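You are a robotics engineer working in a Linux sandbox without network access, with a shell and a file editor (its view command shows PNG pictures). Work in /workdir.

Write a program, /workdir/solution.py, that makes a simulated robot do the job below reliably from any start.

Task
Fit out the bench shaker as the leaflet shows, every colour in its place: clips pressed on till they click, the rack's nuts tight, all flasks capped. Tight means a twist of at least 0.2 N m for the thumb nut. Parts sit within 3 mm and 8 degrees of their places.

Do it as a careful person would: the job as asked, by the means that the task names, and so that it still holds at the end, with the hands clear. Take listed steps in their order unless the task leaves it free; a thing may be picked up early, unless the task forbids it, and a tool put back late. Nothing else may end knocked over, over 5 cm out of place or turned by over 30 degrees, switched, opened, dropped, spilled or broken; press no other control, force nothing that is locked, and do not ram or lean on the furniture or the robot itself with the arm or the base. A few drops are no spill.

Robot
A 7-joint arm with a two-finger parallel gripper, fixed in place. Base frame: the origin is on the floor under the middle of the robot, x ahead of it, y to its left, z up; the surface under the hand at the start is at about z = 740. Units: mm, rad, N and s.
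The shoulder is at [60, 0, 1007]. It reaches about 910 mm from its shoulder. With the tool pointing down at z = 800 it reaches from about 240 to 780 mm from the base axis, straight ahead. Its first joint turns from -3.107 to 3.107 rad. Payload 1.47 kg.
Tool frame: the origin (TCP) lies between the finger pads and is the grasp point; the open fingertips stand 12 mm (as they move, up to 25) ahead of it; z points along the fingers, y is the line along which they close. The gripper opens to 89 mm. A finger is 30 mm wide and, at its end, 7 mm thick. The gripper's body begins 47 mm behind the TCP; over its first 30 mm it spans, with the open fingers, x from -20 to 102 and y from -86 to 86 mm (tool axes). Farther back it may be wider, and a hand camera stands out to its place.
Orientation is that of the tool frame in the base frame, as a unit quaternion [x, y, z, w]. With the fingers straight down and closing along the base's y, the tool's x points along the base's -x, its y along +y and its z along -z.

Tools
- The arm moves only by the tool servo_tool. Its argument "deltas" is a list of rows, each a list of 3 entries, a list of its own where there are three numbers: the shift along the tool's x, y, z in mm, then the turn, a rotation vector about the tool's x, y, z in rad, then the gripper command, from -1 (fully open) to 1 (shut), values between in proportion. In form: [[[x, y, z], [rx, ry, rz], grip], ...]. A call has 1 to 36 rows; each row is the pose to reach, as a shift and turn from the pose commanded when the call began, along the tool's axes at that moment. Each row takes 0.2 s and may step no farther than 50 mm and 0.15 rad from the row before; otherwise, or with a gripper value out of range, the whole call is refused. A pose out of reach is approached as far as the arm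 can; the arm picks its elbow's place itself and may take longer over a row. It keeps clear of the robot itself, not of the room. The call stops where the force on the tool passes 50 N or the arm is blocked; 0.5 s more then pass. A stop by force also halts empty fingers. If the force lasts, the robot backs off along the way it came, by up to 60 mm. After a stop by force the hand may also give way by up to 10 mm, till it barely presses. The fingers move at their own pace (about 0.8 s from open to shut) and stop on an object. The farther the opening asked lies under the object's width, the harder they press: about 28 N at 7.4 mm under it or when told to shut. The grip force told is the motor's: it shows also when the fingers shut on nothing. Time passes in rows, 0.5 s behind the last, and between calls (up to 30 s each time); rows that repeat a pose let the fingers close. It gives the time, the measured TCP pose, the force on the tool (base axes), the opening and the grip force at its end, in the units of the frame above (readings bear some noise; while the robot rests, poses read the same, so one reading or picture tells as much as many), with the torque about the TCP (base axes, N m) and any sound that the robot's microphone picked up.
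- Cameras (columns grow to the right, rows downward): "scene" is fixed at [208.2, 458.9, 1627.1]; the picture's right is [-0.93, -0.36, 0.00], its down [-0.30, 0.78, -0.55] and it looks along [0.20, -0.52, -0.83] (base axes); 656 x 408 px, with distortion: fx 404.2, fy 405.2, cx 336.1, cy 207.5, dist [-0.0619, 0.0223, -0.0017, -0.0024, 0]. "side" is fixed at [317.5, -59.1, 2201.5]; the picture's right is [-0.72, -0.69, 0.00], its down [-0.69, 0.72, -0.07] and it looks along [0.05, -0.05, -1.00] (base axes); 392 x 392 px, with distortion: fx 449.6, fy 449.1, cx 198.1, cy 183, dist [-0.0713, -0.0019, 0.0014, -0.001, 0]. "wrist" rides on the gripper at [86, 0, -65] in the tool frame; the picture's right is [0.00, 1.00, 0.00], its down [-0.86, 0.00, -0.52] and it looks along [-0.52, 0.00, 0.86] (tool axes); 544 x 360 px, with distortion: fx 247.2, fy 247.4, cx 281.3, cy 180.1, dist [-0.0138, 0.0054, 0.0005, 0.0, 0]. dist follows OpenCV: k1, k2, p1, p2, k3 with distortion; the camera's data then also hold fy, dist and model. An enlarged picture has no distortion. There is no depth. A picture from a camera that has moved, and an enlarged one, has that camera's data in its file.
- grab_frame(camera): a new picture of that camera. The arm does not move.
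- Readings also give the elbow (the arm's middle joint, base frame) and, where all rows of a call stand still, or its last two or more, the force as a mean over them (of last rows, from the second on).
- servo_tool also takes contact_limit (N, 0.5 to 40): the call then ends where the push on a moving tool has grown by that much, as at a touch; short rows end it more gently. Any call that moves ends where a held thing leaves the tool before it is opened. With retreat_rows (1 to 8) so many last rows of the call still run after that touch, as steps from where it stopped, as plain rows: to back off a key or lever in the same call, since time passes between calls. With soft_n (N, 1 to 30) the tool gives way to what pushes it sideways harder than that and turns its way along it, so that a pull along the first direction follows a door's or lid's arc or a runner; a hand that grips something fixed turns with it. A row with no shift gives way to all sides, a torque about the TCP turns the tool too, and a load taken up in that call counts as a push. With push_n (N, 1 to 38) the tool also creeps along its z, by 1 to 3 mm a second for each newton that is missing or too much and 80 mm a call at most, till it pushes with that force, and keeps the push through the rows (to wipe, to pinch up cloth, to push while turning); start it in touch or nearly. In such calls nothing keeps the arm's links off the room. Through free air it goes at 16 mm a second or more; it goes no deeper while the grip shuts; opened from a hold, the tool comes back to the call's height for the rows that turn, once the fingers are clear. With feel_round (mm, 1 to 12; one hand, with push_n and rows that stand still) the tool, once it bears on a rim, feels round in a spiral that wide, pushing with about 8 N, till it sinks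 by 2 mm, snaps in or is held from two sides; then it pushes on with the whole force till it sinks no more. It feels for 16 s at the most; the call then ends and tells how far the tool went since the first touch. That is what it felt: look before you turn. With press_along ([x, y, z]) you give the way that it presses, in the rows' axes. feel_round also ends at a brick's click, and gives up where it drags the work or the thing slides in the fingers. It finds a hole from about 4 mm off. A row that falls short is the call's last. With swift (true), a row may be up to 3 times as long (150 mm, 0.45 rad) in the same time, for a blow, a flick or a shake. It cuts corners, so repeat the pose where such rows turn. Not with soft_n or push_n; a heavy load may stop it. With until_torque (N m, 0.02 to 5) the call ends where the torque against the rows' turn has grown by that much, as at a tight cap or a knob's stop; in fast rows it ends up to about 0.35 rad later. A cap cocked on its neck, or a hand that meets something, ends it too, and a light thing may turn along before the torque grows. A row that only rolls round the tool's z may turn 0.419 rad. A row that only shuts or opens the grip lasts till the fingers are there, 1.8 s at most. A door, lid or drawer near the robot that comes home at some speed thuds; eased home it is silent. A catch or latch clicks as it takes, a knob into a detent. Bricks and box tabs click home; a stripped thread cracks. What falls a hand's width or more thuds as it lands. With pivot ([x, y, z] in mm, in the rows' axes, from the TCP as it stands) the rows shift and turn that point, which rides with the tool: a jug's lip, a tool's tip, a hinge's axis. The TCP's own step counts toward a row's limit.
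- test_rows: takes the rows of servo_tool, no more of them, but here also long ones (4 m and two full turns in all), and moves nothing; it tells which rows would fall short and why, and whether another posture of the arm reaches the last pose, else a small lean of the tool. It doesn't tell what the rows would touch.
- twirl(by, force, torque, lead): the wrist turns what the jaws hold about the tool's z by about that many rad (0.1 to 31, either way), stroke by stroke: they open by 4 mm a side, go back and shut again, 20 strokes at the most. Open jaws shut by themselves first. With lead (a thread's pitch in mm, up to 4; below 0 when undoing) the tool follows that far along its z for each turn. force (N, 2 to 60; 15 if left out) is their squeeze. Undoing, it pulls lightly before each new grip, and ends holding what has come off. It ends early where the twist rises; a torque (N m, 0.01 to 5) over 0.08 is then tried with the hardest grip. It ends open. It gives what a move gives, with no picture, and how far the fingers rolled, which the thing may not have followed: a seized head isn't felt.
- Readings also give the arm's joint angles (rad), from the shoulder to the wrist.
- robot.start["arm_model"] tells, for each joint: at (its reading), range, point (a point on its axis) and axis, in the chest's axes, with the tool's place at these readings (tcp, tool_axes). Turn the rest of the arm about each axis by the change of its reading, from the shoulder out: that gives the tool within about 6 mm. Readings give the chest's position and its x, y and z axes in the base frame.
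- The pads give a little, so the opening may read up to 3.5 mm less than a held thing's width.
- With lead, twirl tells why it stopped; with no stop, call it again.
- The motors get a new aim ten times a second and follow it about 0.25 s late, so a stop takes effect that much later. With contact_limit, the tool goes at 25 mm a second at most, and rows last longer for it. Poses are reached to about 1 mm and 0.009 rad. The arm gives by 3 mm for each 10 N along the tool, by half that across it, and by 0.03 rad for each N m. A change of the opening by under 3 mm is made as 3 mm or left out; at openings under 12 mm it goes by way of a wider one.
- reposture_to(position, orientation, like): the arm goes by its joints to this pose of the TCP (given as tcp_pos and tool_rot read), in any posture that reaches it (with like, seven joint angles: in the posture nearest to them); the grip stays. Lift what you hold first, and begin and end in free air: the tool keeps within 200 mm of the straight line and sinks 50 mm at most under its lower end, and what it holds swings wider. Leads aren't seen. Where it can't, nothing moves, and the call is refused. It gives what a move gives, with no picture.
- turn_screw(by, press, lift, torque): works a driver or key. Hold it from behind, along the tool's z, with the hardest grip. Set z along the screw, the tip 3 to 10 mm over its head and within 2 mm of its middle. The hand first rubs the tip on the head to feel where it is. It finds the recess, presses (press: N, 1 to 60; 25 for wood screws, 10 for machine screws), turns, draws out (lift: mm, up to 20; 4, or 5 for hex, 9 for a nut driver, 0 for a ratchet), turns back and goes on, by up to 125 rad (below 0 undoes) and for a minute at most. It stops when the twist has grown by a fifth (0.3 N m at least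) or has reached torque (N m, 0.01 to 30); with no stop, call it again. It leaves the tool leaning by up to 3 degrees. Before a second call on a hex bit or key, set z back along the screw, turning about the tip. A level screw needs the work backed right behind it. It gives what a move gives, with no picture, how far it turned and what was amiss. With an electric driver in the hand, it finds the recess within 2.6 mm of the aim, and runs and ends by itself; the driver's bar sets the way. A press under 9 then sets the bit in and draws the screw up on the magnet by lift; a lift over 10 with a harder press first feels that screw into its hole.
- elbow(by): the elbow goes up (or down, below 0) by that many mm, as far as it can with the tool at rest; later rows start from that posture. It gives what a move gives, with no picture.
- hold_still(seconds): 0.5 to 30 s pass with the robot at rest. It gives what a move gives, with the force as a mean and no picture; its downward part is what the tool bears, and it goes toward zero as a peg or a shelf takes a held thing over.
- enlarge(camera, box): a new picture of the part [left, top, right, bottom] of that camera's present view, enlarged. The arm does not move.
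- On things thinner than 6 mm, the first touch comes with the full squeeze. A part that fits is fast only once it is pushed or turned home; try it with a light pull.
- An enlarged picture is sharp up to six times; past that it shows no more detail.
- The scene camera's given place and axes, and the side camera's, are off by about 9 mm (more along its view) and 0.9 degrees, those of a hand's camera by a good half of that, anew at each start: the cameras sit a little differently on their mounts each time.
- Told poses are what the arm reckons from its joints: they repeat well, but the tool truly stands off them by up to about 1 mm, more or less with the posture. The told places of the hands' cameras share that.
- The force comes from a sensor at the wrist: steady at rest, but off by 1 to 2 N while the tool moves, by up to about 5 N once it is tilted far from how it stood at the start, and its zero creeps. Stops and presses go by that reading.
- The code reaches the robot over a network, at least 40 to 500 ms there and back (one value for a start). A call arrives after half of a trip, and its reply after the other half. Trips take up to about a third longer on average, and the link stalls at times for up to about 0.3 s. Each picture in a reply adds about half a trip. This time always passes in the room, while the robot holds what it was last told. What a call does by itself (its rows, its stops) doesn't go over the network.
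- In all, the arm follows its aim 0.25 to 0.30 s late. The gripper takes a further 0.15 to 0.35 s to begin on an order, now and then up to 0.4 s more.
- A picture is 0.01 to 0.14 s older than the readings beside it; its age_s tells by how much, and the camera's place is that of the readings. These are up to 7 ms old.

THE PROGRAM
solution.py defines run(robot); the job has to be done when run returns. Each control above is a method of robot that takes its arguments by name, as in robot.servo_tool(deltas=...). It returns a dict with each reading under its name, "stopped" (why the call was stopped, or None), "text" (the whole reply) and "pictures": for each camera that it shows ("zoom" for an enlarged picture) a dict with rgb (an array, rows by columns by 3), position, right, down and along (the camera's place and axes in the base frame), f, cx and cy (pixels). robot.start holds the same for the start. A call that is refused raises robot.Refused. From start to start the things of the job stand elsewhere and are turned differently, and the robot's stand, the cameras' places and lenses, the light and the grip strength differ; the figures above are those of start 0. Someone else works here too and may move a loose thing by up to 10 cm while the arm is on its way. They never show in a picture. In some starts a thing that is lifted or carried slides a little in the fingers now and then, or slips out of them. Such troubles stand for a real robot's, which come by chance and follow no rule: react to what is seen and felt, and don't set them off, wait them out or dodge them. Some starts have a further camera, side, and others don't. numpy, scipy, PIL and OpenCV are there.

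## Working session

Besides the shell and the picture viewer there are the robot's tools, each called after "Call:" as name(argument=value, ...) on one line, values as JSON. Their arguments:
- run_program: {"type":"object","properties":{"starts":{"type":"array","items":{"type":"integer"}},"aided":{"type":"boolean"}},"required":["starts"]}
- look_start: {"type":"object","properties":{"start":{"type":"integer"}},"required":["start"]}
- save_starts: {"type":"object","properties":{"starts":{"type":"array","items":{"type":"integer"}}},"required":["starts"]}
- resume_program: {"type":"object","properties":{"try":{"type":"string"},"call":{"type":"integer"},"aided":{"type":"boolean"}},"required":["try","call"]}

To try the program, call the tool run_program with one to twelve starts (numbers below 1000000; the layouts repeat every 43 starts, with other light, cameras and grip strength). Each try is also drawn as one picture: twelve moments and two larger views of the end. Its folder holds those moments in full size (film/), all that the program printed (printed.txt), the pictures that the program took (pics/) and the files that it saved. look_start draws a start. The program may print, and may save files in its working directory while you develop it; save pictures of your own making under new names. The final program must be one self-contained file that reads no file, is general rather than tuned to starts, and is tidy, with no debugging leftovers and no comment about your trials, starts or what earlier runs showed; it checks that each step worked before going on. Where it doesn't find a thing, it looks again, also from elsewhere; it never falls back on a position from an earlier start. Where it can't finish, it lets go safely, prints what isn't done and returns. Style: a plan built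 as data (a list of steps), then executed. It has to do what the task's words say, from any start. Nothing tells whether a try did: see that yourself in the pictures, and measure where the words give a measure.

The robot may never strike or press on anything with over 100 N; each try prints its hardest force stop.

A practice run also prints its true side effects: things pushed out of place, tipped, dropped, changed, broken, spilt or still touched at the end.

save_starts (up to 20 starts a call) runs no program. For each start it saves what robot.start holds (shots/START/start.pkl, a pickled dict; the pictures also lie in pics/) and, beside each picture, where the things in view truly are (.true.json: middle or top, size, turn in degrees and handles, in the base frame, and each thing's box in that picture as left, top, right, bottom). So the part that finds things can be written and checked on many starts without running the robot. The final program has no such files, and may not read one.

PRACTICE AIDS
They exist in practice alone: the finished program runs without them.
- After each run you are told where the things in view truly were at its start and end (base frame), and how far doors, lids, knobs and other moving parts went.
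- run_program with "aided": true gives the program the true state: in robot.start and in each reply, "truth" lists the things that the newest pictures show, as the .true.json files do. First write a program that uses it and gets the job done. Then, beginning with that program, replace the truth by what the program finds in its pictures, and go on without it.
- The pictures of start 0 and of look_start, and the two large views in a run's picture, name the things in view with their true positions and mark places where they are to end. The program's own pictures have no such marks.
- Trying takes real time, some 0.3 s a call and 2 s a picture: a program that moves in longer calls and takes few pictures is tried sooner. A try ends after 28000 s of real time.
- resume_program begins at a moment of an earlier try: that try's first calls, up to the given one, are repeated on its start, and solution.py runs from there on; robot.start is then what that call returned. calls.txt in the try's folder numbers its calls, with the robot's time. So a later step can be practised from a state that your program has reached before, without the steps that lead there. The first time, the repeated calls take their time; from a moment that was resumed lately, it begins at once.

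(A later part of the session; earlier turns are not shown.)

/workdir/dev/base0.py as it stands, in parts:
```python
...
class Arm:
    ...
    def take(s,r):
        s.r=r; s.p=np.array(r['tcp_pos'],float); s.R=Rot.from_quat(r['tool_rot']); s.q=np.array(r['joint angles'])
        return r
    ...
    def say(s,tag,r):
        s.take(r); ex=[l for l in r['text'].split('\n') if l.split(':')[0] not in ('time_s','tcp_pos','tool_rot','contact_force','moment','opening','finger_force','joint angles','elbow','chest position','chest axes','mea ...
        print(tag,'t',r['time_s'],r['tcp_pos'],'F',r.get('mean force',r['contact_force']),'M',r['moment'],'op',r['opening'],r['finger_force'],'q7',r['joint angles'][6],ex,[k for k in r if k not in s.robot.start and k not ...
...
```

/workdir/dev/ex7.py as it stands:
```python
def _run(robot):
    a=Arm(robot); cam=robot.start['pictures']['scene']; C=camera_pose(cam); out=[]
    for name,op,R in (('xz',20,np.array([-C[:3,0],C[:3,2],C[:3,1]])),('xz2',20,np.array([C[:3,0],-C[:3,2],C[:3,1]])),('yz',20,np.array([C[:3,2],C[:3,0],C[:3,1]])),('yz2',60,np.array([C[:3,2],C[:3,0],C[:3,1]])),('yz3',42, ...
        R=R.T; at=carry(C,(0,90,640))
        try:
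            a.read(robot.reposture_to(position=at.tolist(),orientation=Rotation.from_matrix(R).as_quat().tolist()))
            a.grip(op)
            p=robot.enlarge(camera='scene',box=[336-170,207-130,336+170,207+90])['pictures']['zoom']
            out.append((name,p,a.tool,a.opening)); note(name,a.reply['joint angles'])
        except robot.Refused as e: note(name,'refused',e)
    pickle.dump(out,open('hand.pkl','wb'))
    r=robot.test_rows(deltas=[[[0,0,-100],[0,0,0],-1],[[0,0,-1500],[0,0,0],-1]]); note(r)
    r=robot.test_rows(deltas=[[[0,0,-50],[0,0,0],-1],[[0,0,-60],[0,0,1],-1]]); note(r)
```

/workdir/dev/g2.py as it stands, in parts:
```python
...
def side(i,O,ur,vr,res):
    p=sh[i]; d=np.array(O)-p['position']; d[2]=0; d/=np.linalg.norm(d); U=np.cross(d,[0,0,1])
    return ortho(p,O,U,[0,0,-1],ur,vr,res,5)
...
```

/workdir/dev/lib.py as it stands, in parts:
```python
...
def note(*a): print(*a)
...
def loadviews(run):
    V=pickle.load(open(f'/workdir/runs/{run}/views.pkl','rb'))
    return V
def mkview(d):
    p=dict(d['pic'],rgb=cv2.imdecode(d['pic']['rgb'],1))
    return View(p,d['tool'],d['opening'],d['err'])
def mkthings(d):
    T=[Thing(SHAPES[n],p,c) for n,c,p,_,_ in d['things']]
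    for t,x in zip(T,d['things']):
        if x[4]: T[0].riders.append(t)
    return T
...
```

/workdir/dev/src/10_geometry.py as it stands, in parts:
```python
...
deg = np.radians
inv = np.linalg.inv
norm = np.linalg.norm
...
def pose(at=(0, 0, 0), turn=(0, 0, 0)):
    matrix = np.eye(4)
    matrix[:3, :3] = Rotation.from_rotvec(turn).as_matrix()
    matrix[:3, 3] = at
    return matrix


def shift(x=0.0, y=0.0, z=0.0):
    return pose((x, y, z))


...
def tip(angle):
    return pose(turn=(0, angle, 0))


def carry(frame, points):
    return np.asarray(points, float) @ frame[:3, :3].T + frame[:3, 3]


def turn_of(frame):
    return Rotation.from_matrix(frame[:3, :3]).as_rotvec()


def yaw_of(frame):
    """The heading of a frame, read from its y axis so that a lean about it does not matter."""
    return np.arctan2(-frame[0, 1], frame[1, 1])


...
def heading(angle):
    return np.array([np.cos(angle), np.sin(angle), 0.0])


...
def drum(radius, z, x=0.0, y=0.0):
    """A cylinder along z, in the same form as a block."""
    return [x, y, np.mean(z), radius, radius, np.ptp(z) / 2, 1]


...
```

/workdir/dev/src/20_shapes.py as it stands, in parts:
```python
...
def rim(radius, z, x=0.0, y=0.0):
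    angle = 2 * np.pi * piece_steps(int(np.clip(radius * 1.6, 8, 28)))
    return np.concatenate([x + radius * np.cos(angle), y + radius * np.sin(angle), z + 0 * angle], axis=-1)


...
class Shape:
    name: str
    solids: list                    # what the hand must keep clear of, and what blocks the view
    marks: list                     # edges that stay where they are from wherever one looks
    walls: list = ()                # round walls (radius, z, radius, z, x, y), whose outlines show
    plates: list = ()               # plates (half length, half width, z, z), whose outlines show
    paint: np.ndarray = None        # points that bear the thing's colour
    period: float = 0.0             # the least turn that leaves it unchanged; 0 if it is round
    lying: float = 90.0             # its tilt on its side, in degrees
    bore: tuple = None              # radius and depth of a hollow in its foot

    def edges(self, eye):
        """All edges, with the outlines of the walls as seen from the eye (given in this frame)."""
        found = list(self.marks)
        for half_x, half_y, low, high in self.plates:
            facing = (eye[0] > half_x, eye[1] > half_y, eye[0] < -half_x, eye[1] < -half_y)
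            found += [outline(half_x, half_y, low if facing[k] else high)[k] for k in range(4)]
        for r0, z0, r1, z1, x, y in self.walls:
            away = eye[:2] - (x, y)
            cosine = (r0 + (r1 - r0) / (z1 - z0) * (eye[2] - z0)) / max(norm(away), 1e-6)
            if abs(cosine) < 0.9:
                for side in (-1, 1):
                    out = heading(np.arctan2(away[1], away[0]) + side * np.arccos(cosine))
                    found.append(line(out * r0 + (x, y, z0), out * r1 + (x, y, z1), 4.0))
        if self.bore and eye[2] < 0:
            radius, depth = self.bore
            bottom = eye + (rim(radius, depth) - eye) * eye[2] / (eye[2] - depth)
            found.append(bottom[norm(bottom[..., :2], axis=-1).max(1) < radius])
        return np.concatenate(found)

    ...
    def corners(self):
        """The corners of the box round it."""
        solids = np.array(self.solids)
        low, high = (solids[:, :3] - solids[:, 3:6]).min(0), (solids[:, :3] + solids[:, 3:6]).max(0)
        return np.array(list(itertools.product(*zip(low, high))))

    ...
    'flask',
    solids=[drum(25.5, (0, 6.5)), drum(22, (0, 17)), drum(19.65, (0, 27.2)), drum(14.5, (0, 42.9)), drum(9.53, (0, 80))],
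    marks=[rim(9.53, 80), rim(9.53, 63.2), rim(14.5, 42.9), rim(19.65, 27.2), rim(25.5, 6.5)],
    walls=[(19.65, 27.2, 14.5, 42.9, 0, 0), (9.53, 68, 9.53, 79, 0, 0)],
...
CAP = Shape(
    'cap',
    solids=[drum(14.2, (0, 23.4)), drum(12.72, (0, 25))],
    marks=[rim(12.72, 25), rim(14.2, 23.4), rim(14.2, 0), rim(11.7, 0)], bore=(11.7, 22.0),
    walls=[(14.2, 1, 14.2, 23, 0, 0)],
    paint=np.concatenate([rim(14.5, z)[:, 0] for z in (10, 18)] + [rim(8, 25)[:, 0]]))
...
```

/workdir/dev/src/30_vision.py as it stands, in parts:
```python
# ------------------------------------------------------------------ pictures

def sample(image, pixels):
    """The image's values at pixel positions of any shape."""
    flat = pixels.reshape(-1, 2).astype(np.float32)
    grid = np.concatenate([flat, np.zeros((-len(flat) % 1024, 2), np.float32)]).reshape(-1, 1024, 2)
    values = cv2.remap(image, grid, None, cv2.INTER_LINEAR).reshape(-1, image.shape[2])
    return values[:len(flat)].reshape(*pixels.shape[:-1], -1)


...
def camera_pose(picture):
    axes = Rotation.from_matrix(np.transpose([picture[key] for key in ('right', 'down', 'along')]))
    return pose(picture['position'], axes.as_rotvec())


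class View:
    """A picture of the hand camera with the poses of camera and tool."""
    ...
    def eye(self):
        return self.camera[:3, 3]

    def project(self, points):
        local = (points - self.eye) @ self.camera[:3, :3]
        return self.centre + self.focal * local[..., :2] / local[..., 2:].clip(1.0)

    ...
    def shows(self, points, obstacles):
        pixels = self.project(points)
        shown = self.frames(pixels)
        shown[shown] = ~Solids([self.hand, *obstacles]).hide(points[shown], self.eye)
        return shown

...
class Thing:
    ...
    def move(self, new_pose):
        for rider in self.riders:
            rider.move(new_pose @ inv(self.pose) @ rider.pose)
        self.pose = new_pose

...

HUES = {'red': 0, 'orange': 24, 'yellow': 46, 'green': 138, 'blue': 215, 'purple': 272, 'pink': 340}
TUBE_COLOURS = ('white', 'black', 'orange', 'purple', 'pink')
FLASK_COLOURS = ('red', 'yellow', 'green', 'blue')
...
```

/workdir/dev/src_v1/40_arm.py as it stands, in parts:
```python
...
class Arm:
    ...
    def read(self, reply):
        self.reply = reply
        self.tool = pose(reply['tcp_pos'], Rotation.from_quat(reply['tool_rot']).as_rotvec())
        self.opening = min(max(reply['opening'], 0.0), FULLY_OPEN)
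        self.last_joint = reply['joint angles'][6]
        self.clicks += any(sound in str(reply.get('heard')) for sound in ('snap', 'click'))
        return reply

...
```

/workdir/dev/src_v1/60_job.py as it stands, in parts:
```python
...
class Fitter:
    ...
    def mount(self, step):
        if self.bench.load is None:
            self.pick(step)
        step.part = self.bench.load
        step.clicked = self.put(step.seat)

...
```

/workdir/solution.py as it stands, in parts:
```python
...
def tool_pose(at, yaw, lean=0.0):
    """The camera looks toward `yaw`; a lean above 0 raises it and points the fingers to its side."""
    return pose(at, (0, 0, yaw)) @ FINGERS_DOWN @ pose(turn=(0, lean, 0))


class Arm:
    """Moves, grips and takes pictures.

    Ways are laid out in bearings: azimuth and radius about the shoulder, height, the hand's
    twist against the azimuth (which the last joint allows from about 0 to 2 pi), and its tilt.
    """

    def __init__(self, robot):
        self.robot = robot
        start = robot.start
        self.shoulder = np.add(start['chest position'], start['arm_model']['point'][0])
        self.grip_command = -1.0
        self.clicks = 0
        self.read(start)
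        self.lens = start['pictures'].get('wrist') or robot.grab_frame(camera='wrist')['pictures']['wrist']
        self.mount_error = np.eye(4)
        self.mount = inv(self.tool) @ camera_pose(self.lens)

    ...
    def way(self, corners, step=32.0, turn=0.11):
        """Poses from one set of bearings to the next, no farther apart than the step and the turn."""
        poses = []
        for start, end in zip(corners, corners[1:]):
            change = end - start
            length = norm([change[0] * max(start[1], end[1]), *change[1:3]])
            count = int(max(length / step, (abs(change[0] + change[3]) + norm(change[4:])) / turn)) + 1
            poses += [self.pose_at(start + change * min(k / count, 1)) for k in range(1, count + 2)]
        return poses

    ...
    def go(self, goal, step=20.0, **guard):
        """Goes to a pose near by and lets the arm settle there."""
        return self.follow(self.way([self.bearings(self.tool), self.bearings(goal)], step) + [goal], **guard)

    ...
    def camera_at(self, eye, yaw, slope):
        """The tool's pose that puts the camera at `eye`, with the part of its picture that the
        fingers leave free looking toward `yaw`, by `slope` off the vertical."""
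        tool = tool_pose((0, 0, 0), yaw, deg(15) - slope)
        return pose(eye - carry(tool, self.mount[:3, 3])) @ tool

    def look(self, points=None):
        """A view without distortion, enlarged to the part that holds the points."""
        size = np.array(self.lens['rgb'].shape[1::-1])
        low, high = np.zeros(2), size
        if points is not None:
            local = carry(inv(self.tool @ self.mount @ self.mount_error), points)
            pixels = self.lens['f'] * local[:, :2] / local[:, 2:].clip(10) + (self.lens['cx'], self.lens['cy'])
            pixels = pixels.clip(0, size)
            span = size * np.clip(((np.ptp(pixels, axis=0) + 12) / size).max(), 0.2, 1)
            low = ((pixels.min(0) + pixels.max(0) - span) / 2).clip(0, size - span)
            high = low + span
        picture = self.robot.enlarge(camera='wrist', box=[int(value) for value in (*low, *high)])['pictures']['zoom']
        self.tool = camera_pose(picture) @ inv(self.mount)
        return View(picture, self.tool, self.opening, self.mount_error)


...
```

View /tmp/a.png

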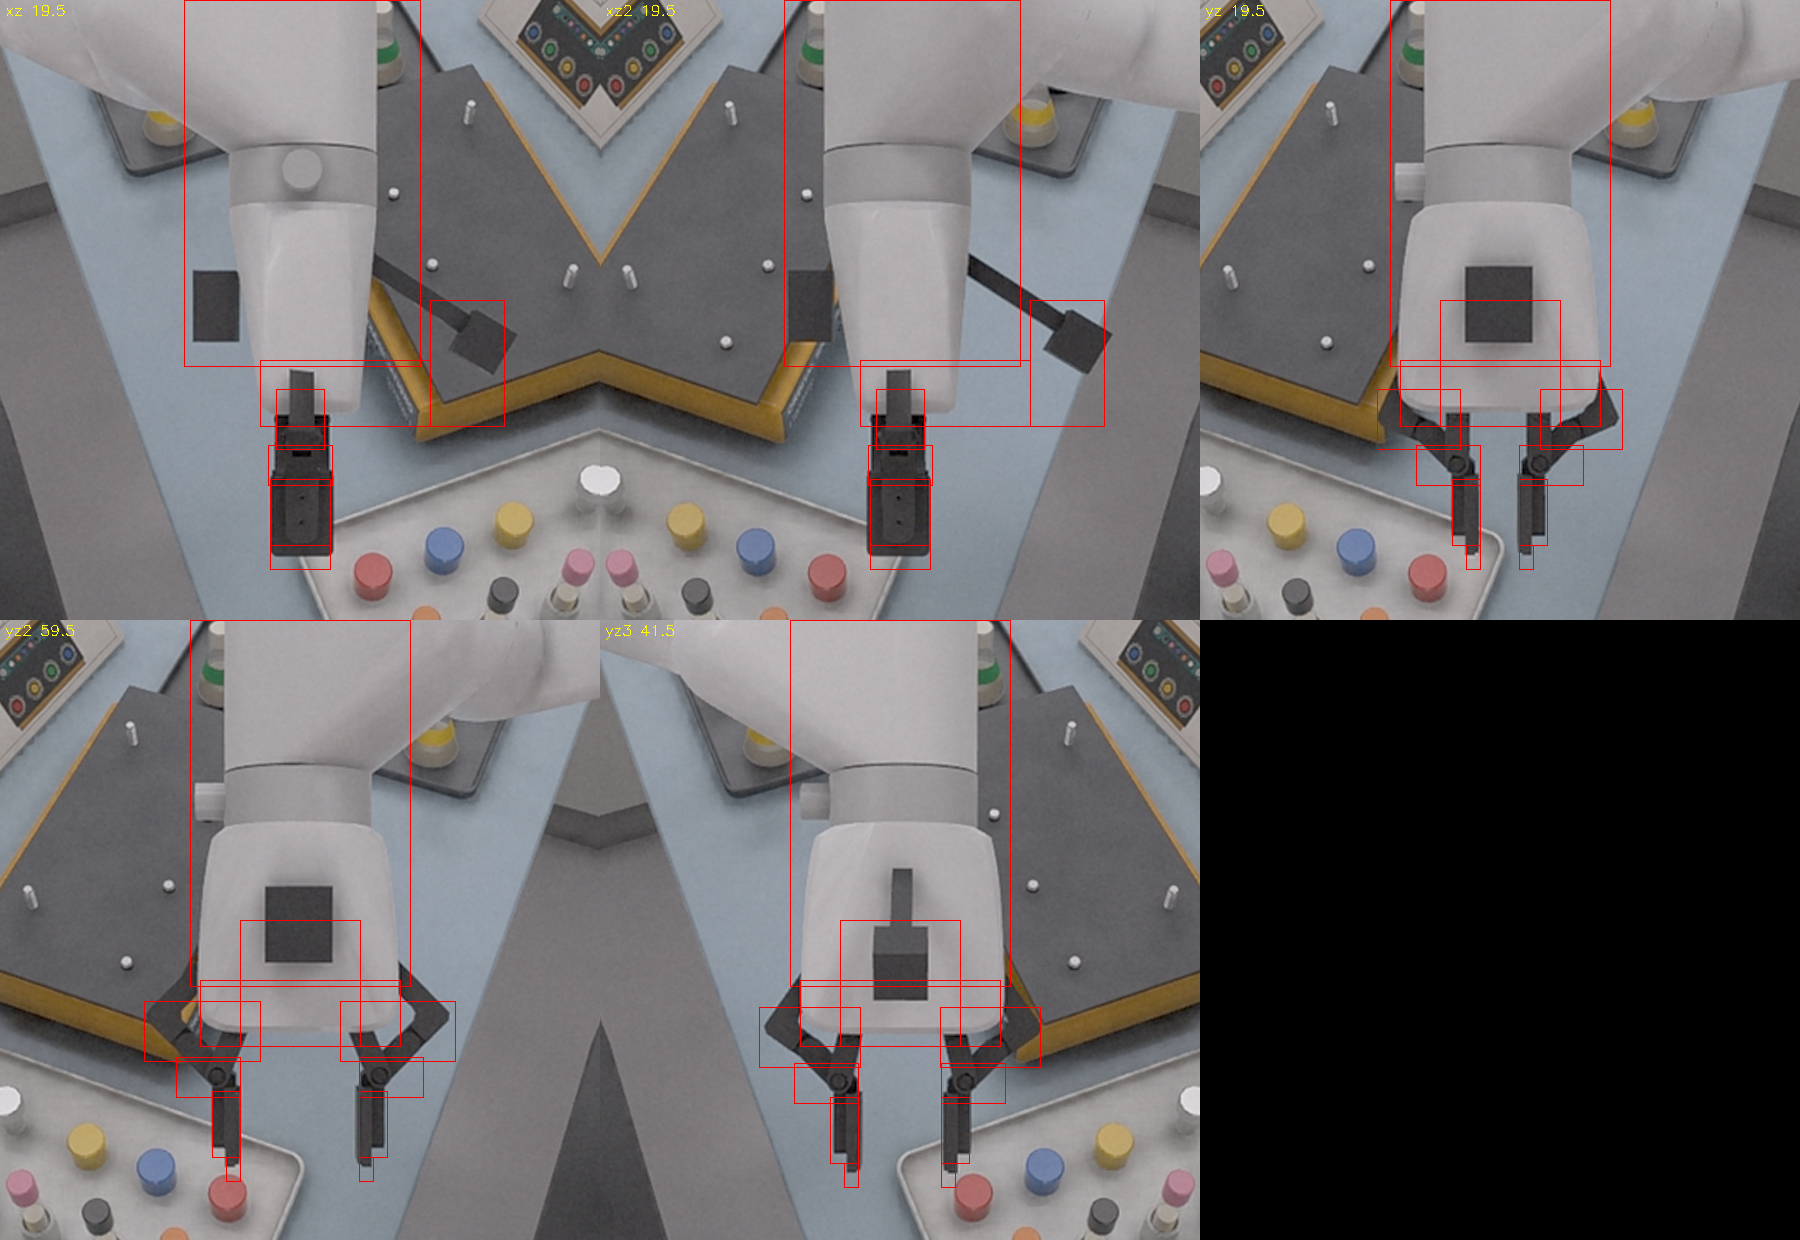

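```bash
cd /workdir; python3 - <<'E'
p='dev/src/30_vision.py'; s=open(p).read()
s=s.replace("np.zeros((-len(flat) % 1024, 2), np.float32)","np.zeros((1024 - len(flat) % 1024, 2), np.float32)")
s=s.replace("return values[:len(flat)].reshape(*pixels.shape[:-1], -1)","return values[:len(flat)].reshape(*pixels.shape[:-1], image.shape[2])")
open(p,'w').write(s)
E
cat >> /tmp/t5.py <<'E'
E
python3 /tmp/t5.py 30 | tail -9; cat > /tmp/t6.py <<'E'
exec(open('/workdir/dev/lib.py').read())
def faces(t,views,obs):
    out=[]
    for z in (25.2,-.2):
        row=[]
        for v in views:
            P=[carry(t.pose,rim(r,z)[:,0]) for r in (3,6,8,10)]; ring=carry(t.pose,rim(12.8,z)[:,0]); P=np.vstack(P)
            sh=v.shows(P,[t.body,*obs])
            if sh.mean()>.6:
                g=np.log(sample(v.rgb,v.project(P[sh])).max(-1)+3); r=np.log(sample(v.rgb,v.project(ring)).max(-1)+3)
                row.append((round(float(np.ptp(np.percentile(g,[10,90]))),2),round(float(np.median(r)-np.percentile(g,20)),2)))
        out.append(row)
    return out
V=loadviews('014_start10'); T=mkthings(V[29]); obs=[t.body for t in T]
for i,c in ((30,(479.3,-34.4,752.5)),(71,(575.3,-179.8,826.4))):
    print('inverted',faces(Thing(CAP,pose(c)@tip(np.pi)@pose(-CAP.middle)),[mkview(d) for d in V[i:i+4]],obs))
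for run in ('013_start10','013_start26','013_start3','013_start5','013_start6','013_start15'):
    V=loadviews(run)
    for col in FLASK_COLOURS:
        rows=[]
        for d in V:
            if d['by'].startswith('sight/') and d['fits'] and d['fits'][-1][0]=='cap' and d['fits'][-1][1]==col:
                rows+=faces(Thing(CAP,d['fits'][-1][2]),[mkview(d)],[])[0]
        print(run,col,rows)
E
python3 /tmp/t6.py
```

```text
flask 975 87153 t 1.6 4.2 0.5
    0.64 278 [-1.2 -0.2  0.3] 100
    0.21 280 [-6.5  4.5 -0.4] 100
    0.12 296 [-23.4  21.1  -2. ] 102
    0.16 281 [19.4 13.2 -1.9] 101
    0.15 288 [ 7.1 -4.7 -0.3] 101
    0.12 269 [-22.7 -24.9  -1.4] 103
    0.13 239 [  5.3 -21.7  19.2] 116
    0.14 335 [-19.1 -15.5  19.7] 1
inverted [[], [(0.95, 1.47), (0.94, 1.45)]]
inverted [[], [(0.44, 1.03), (0.58, 0.94), (0.26, 0.94), (0.43, 1.2)]]
013_start10 red [(0.17, 0.03), (0.11, 0.02), (0.08, 0.03)]
013_start10 yellow [(0.13, 0.09), (0.18, 0.07), (0.18, 0.06)]
013_start10 green [(0.05, -0.01), (0.18, 0.05), (0.08, 0.06)]
013_start10 blue [(0.29, 0.09), (0.08, 0.2), (0.05, 0.04)]
013_start26 red [(0.05, -0.0), (0.18, -0.01), (0.12, 0.07)]
013_start26 yellow [(0.21, 0.05), (0.15, 0.03), (0.05, 0.01)]
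013_start26 green [(0.08, -0.14), (0.12, -0.32), (0.07, 0.04)]
013_start26 blue [(0.11, -0.05), (0.26, 0.35), (0.15, 0.12)]
013_start3 red [(0.18, -0.29), (0.37, -0.3), (0.1, -0.02)]
013_start3 yellow [(0.16, -0.03), (0.11, 0.05), (0.07, -0.06)]
013_start3 green [(0.35, -0.29), (0.24, -0.31), (0.12, 0.03)]
013_start3 blue [(0.07, -0.06), (0.26, -0.11), (0.06, -0.0)]
013_start5 red [(0.16, 0.09), (0.19, 0.22), (0.06, -0.02)]
013_start5 yellow [(0.11, -0.04), (0.25, 0.02), (0.09, 0.02)]
013_start5 green [(0.09, -0.13), (0.18, -0.1), (0.08, 0.06)]
013_start5 blue [(0.09, 0.09), (0.25, 0.28), (0.08, -0.08)]
013_start6 red [(0.07, -0.01), (0.24, -0.02), (0.1, 0.07)]
013_start6 yellow [(0.11, 0.03), (0.08, 0.02), (0.21, -0.07)]
013_start6 green [(0.08, -0.02), (0.16, -0.04), (0.24, -0.09)]
013_start6 blue [(0.08, 0.01), (0.28, 0.22), (0.05, 0.01)]
013_start15 red [(0.07, -0.04), (0.11, 0.02), (0.09, -0.07)]
013_start15 yellow [(0.07, -0.03), (0.15, -0.18), (0.07, -0.04), (0.19, -0.05)]
013_start15 green [(0.2, -0.17), (0.41, 0.12), (0.06, -0.01)]
013_start15 blue [(0.09, 0.08), (0.15, 0.19), (0.18, 0.17)]
```

View /tmp/a.png

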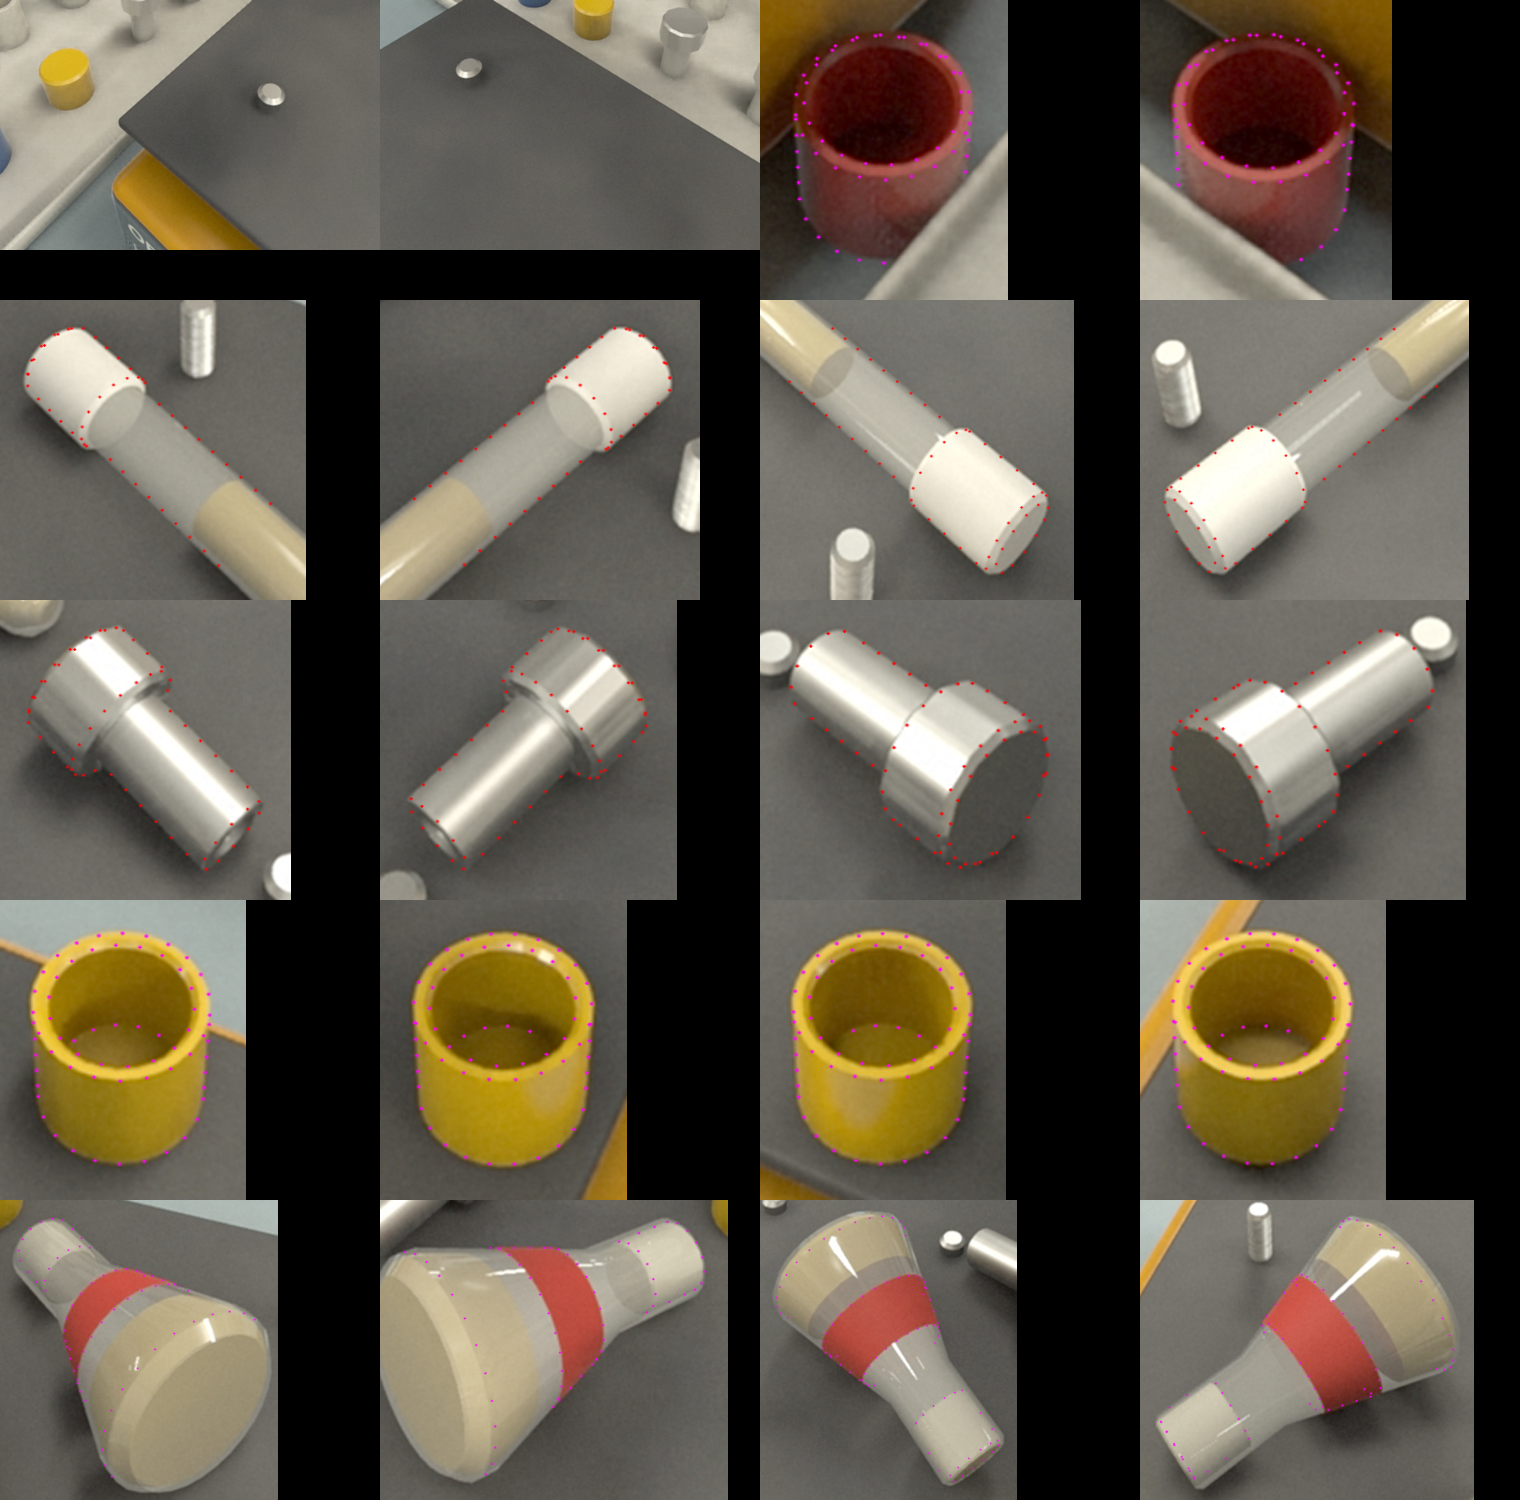

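```bash
cd /workdir; python3 - <<'E'
p='dev/src/20_shapes.py'; s=open(p).read()
s=s.replace("    bore: tuple = None              # radius and depth of a hollow in its foot\n","")
i=s.index("        if self.bore and"); j=s.index("        return np.concatenate(found)")
s=s[:i]+s[j:]
s=s.replace("rim(11.7, 0)], bore=(11.7, 22.0),","rim(11.6, 0)],")
s=s.replace("drum(14.5, (0, 42.9)), drum(9.53, (0, 80))],","drum(14.5, (0, 42.9)),\n            drum(12.2, (0, 53)), drum(9.53, (0, 80))],")
open(p,'w').write(s)

p='dev/src/30_vision.py'; s=open(p).read()
s=s.replace('''HUES = {''','''def turn_hollow_to_foot(cap, views, obstacles):
    """A cap's edges fit either way round; its open end is the one that is darker inside than at the lip."""
    evidence = 0.0
    for view, (height, sign) in itertools.product(views, ((-0.2, 1), (25.2, -1))):
        inside, lip = (carry(cap.pose, np.vstack([rim(radius, height)[:, 0] for radius in radii]))
                       for radii in ((3, 6, 8, 10), (12.8,)))
        if view.shows(inside, [cap.body, *obstacles]).mean() > 0.7:
            dark, bright = (np.percentile(sample(view.rgb, view.project(points)).max(-1), share) + 3
                            for points, share in ((inside, 20), (lip, 50)))
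            facing = abs(cap.pose[:3, 2] @ (view.eye - cap.middle)) / norm(view.eye - cap.middle)
            evidence += sign * facing * (np.log(bright / dark) - 0.5)
            note('hollow', sign, round(facing, 2), round(np.log(bright / dark), 2))
    if evidence < 0:
        cap.move(cap.pose @ pose(2 * CAP.middle, (np.pi, 0, 0)))


HUES = {''')
open(p,'w').write(s)
E
cat > dev/src/40_arm.py <<'E'
# ------------------------------------------------------------------ the arm

FULLY_OPEN = 88.8
FINGERS_DOWN = tip(np.pi)
STRETCH = 638.0                     # the farthest from the shoulder that the wrist is sent


def tool_pose(at, yaw, lean=0.0):
    """The camera looks toward `yaw`; a lean above 0 raises it and points the fingers to its side."""
    return pose(at, (0, 0, yaw)) @ FINGERS_DOWN @ tip(lean)


def above(tool, height):
    return shift(z=height) @ tool


class Arm:
    """Moves, grips and takes pictures.

    Ways are laid out in bearings: azimuth and radius about the shoulder, height, the hand's
    twist against the azimuth (which the last joint allows from about 0 to 2 pi), and its tilt.
    """

    def __init__(self, robot):
        self.robot = robot
        start = robot.start
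        self.shoulder = np.add(start['chest position'], start['arm_model']['point'][0])
        self.grip_command = -1.0
        self.clicks = 0
        self.out_of_reach = []      # poses that the robot has declined
        self.read(start)
        self.lens = start['pictures'].get('wrist') or robot.grab_frame(camera='wrist')['pictures']['wrist']
        self.mount_error = np.eye(4)
        self.mount = inv(self.tool) @ camera_pose(self.lens)

    def read(self, reply):
        self.reply = reply
        self.tool = pose(reply['tcp_pos'], Rotation.from_quat(reply['tool_rot']).as_rotvec())
        self.opening = min(max(reply['opening'], 0.0), FULLY_OPEN)
        self.joints = reply['joint angles']
        self.clicks += any(sound in str(reply.get('heard')) for sound in ('snap', 'click'))
        return reply

    # -- what it can reach

    def bearings(self, tool):
        x, y, _ = tool[:3, 3] - self.shoulder
        azimuth, yaw = np.arctan2(y, x), yaw_of(tool)
        twist = (yaw - azimuth) % (2 * np.pi)
        if tool is self.tool and abs(twist - np.pi) > deg(155):
            twist += 2 * np.pi * round((np.pi - self.joints[6] - twist) / (2 * np.pi))
        return np.r_[azimuth, np.hypot(x, y), tool[2, 3], twist, turn_of(inv(tool_pose((0, 0, 0), yaw)) @ tool)]

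    def pose_at(self, bearings):
        azimuth, radius, height, twist = bearings[:4]
        at = self.shoulder * (1, 1, 0) + radius * heading(azimuth) + (0, 0, height)
        return tool_pose(at, azimuth + twist) @ pose(turn=bearings[4:])

    def stretch(self, tools):
        """How far from the shoulder the wrist has to be for each pose."""
        away = np.einsum('...i,...ij->...j', self.shoulder - tools[..., :3, 3], tools[..., :3, :3]) + (0, 0, 247)
        return np.hypot(away[..., 2], np.hypot(away[..., 0], away[..., 1]) - 76)

    def strain(self, tools, from_twist=np.pi):
        """How awkward each pose is for the arm; infinite if it is out of reach."""
        x, y, _ = np.moveaxis(tools[..., :3, 3] - self.shoulder, -1, 0)
        twist = (np.arctan2(-tools[..., 0, 1], tools[..., 1, 1]) - np.arctan2(y, x)) % (2 * np.pi)
        stretch, tilt = self.stretch(tools), np.arccos(np.clip(-tools[..., 2, 2], -1, 1))
        fine = ((stretch < STRETCH) & (np.hypot(x, y) > 200) & (abs(twist - np.pi) < deg(150))
                & (tilt < deg(100)) & (abs(tools[..., 2, 1]) < 0.83))
        for declined in self.out_of_reach:
            fine &= ((norm(tools[..., :3, 3] - declined[:3, 3], axis=-1) > 90)
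                     | ((tools[..., :3, :3] * declined[:3, :3]).sum((-1, -2)) < 1 + 2 * np.cos(deg(22))))
        return np.where(fine, (stretch - 615).clip(0) / 10 + tilt / deg(8) + abs(twist - from_twist) / 5, np.inf)

    def way(self, corners, step=32.0, turn=0.11):
        """Poses from one set of bearings to the next, no farther apart than the step and the turn."""
        poses = []
        for start, end in zip(corners, corners[1:]):
            change = end - start
            length = norm([change[0] * max(start[1], end[1]), *change[1:3]])
            count = int(max(length / step, (abs(change[0] + change[3]) + norm(change[4:])) / turn)) + 1
            poses += [self.pose_at(start + change * min(k / count, 1)) for k in range(1, count + 2)]
        return poses

    def rows(self, poses):
        steps = inv(self.tool) @ np.array(poses)
        return [[step[:3, 3].tolist(), turn_of(step).tolist(), self.grip_command] for step in steps]

    def can_follow(self, poses):
        """Asks the robot, without moving."""
        some = poses[::-(len(poses) // 36 + 1)][::-1]
        return 'would fall short' not in self.robot.test_rows(deltas=self.rows(some))

    # -- moving

    def follow(self, poses, **guard):
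        """Goes through the poses; returns whether it got to the end."""
        for first in range(0, len(poses), 30):
            some = poses[first:first + 30]
            stopped = self.read(self.robot.servo_tool(deltas=self.rows(some), **guard))['stopped']
            miss = inv(some[-1]) @ self.tool
            if stopped or norm(miss[:3, 3]) > 14 or norm(turn_of(miss)) > 0.035:
                return False
        return True

    def go(self, goal, step=20.0, **guard):
        """Goes to a pose near by and lets the arm settle there."""
        return self.follow(self.way([self.bearings(self.tool), self.bearings(goal)], step) + [goal], **guard)

    def lower(self, goal, force):
        """Goes down to a pose, slowly over its last part, and on till it pushes with that force."""
        stages = [self.bearings(one) for one in (self.tool, above(goal, 3), above(goal, -5))]
        self.follow(self.way(stages[:2], 2.5)[:-1] + self.way(stages[1:], 0.85), contact_limit=force)

    def unwind(self):
        """Takes the ordinary posture, fingers down; the hand has to be well up."""
        azimuth, radius, height = self.bearings(self.tool)[:3]
        goal = self.pose_at(np.array([azimuth, np.clip(radius, 380, 560), height, np.pi, 0, 0, 0]))
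        self.read(self.robot.reposture_to(
            position=goal[:3, 3].tolist(), orientation=Rotation.from_matrix(goal[:3, :3]).as_quat().tolist(),
            like=[azimuth, 0.0, 0.0, 1.8, 0.0, 1.3, 0.0]))

    def grip(self, opening):
        self.grip_command = float(np.clip(1 - 2 * opening / FULLY_OPEN, -1, 1))
        self.follow([self.tool])

    # -- looking

    def camera_at(self, eye, yaw, slope):
        """The tool's pose that puts the camera at `eye`, with the part of its picture that the
        fingers leave free looking toward `yaw`, by `slope` off the vertical."""
        tool = tool_pose((0, 0, 0), yaw, deg(15) - slope)
        return pose(eye - carry(tool, self.mount[:3, 3])) @ tool

    def look(self, points=None):
        """A view without distortion, enlarged to the part that holds the points."""
        size = np.array(self.lens['rgb'].shape[1::-1])
        low, high = np.zeros(2), size
        if points is not None:
            local = carry(inv(self.tool @ self.mount @ self.mount_error), points)
            pixels = self.lens['f'] * local[:, :2] / local[:, 2:].clip(10) + (self.lens['cx'], self.lens['cy'])
            pixels = pixels.clip(0, size)
            span = size * np.clip(((np.ptp(pixels, axis=0) + 12) / size).max(), 0.2, 1)
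            low = ((pixels.min(0) + pixels.max(0) - span) / 2).clip(0, size - span)
            high = low + span
        picture = self.robot.enlarge(camera='wrist', box=[int(value) for value in (*low, *high)])['pictures']['zoom']
        self.tool = camera_pose(picture) @ inv(self.mount)
        return View(picture, self.tool, self.opening, self.mount_error)


E
grep -h "load " runs/013_start*/log.txt | awk '{for(i=1;i<=NF;i++) if($i=="q"){m=($(i+1)>$(i+2))?$(i+1):$(i+2); print $(i-1), m}}' | sort -k1,1 -k2,2n | awk '{a[$1]=a[$1]" "$2} END{for(k in a){n=split(a[k],b," "); print k,b[1],b[2],b[3],b[int(n/2)],b[n]}}'; grep -h "tight \[" runs/013_start*/log.txt | cut -c1-80; grep -h "placed" runs/013_start*/log.txt | awk '{for(i=1;i<=NF;i++) if($i=="q") print $(i-1), $(i+1)}' | sort -k1,1 -k2,2n | awk '{a[$1]=a[$1]" "$2} END{for(k in a){n=split(a[k],b," "); print k,b[1],b[2],b[3],b[int(n/2)],b[n]}}'; grep -h -A6 "touch \[" runs/013_start10/log.txt | head -24 | cut -c1-220
```

```text
clip 0.4 0.42 0.6 0.72 0.86
cap 0.64 0.65 0.65 0.72 0.84
nut 0.53 0.54 0.56 0.66 0.74
flask 0.66 0.66 0.66 0.72 0.8
tube 0.5 0.51 0.53 0.64 0.75
rack 0.69 0.69 0.75 0.76 0.86
[470 #112 v41] tight [ 0.66 -0.35 -5.75]
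[683 #140 v49] tight [ 0.55  0.27 -5.93]
[458 #112 v38] tight [ 0.36 -0.04 -4.79]
[670 #140 v46] tight [ 0.31 -0.09 -6.45]
[364 #87 v30] tight [-0.26 -0.25 -3.49]
[576 #115 v38] tight [-1.37 -1.56  0.69]
[340 #84 v30] tight [ 1.05  0.13 -5.73]
[551 #112 v38] tight [ 1.28  0.07 -7.38]
[380 #86 v30] tight [ 0.03  0.24 -7.78]
[595 #114 v38] tight [-2.19  0.18 -5.13]
[367 #85 v30] tight [ 0.45 -0.3  -5.76]
[594 #113 v38] tight [ 0.19 -0.16 -5.54]
[392 #102 v38] tight [ 0.8  -0.22 -3.74]
[587 #130 v46] tight [-0.2   0.1  -3.38]
[359 #85 v30] tight [-0.32 -0.09 -5.92]
[564 #113 v38] tight [-0.08  0.05 -7.64]
clip 0.7 0.7 0.7 0.75 0.85
cap 0.71 0.71 0.73 0.78 0.85
nut 0.67 0.67 0.67 0.75 0.8
flask 0.8 0.81 0.82 0.85 0.92
tube 0.63 0.64 0.64 0.77 0.85
rack 0.79 0.81 0.81 0.81 0.87
[736 #166 v57] touch [ 0.22 -0.01  0.42]
[740 #167 v57]     servo_tool {'push_n': 38, 'soft_n': 4}  snap [467.5, -83.1, 846.9] F [-4.3, -0.7, 38.0] op 9.3 []
[740 #167 v57] pressed [ 0.02 -0.41 -0.98] [-4.3, -0.7, 38.0]
[741 #168 v57]     servo_tool {'push_n': 1, 'soft_n': 2} stopped in row 3: the held thing left the tool; the commande  [465.1, -82.7, 847.3] F [-0.1, -0.5, -0.2] op 12.8 []
[744 #169 v57] risen [-2.18 -0.31 53.92] [-0.2, -0.7, -0.2]
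[744 #169 v57] ===== mount the clip
[746 #170 v57] grasp clip lean,along (10, 0) cost 2.7 twist 136.0
--
[795 #194 v65] touch [-0.12  0.09  0.27]
[798 #195 v65]     servo_tool {'push_n': 38, 'soft_n': 4} stopped in row 9: the force on the tool passed its limit at  snap [468.8, -160.3, 846.1] F [0.1, -1.0, 0.0] op 0.0 []
[798 #195 v65] pressed [ 1.18  0.39 -1.73] [0.1, -1.0, 0.0]
[801 #196 v65]     servo_tool {'push_n': 1, 'soft_n': 2}   [468.7, -160.6, 847.0] F [-0.5, -0.6, 2.1] op 12.8 []
[804 #197 v65] risen [ 0.68  0.09 54.17] [0.1, -0.6, -0.6]
[804 #197 v65] ===== mount the clip
[806 #198 v65] grasp clip lean,along (10, 0) cost 2.7 twist 151.0
--
[854 #221 v73] touch [ 0.17  0.39 -0.26]
[857 #222 v73]     servo_tool {'push_n': 38, 'soft_n': 4}  snap [468.7, -238.6, 846.2] F [-2.8, 1.5, 38.5] op 9.9 []
[857 #222 v73] pressed [ 1.07  0.19 -2.16] [-2.8, 1.5, 38.5]
[860 #223 v73]     servo_tool {'push_n': 1, 'soft_n': 2}   [461.9, -235.2, 847.1] F [1.5, -1.3, 0.0] op 12.8 []
[862 #224 v73] risen [-6.13  3.79 54.44] [-0.1, -0.4, -0.1]
[862 #224 v73] ===== mount the clip
[864 #225 v73] grasp clip lean,along (10, 0) cost 2.9 twist 237.0
--
```

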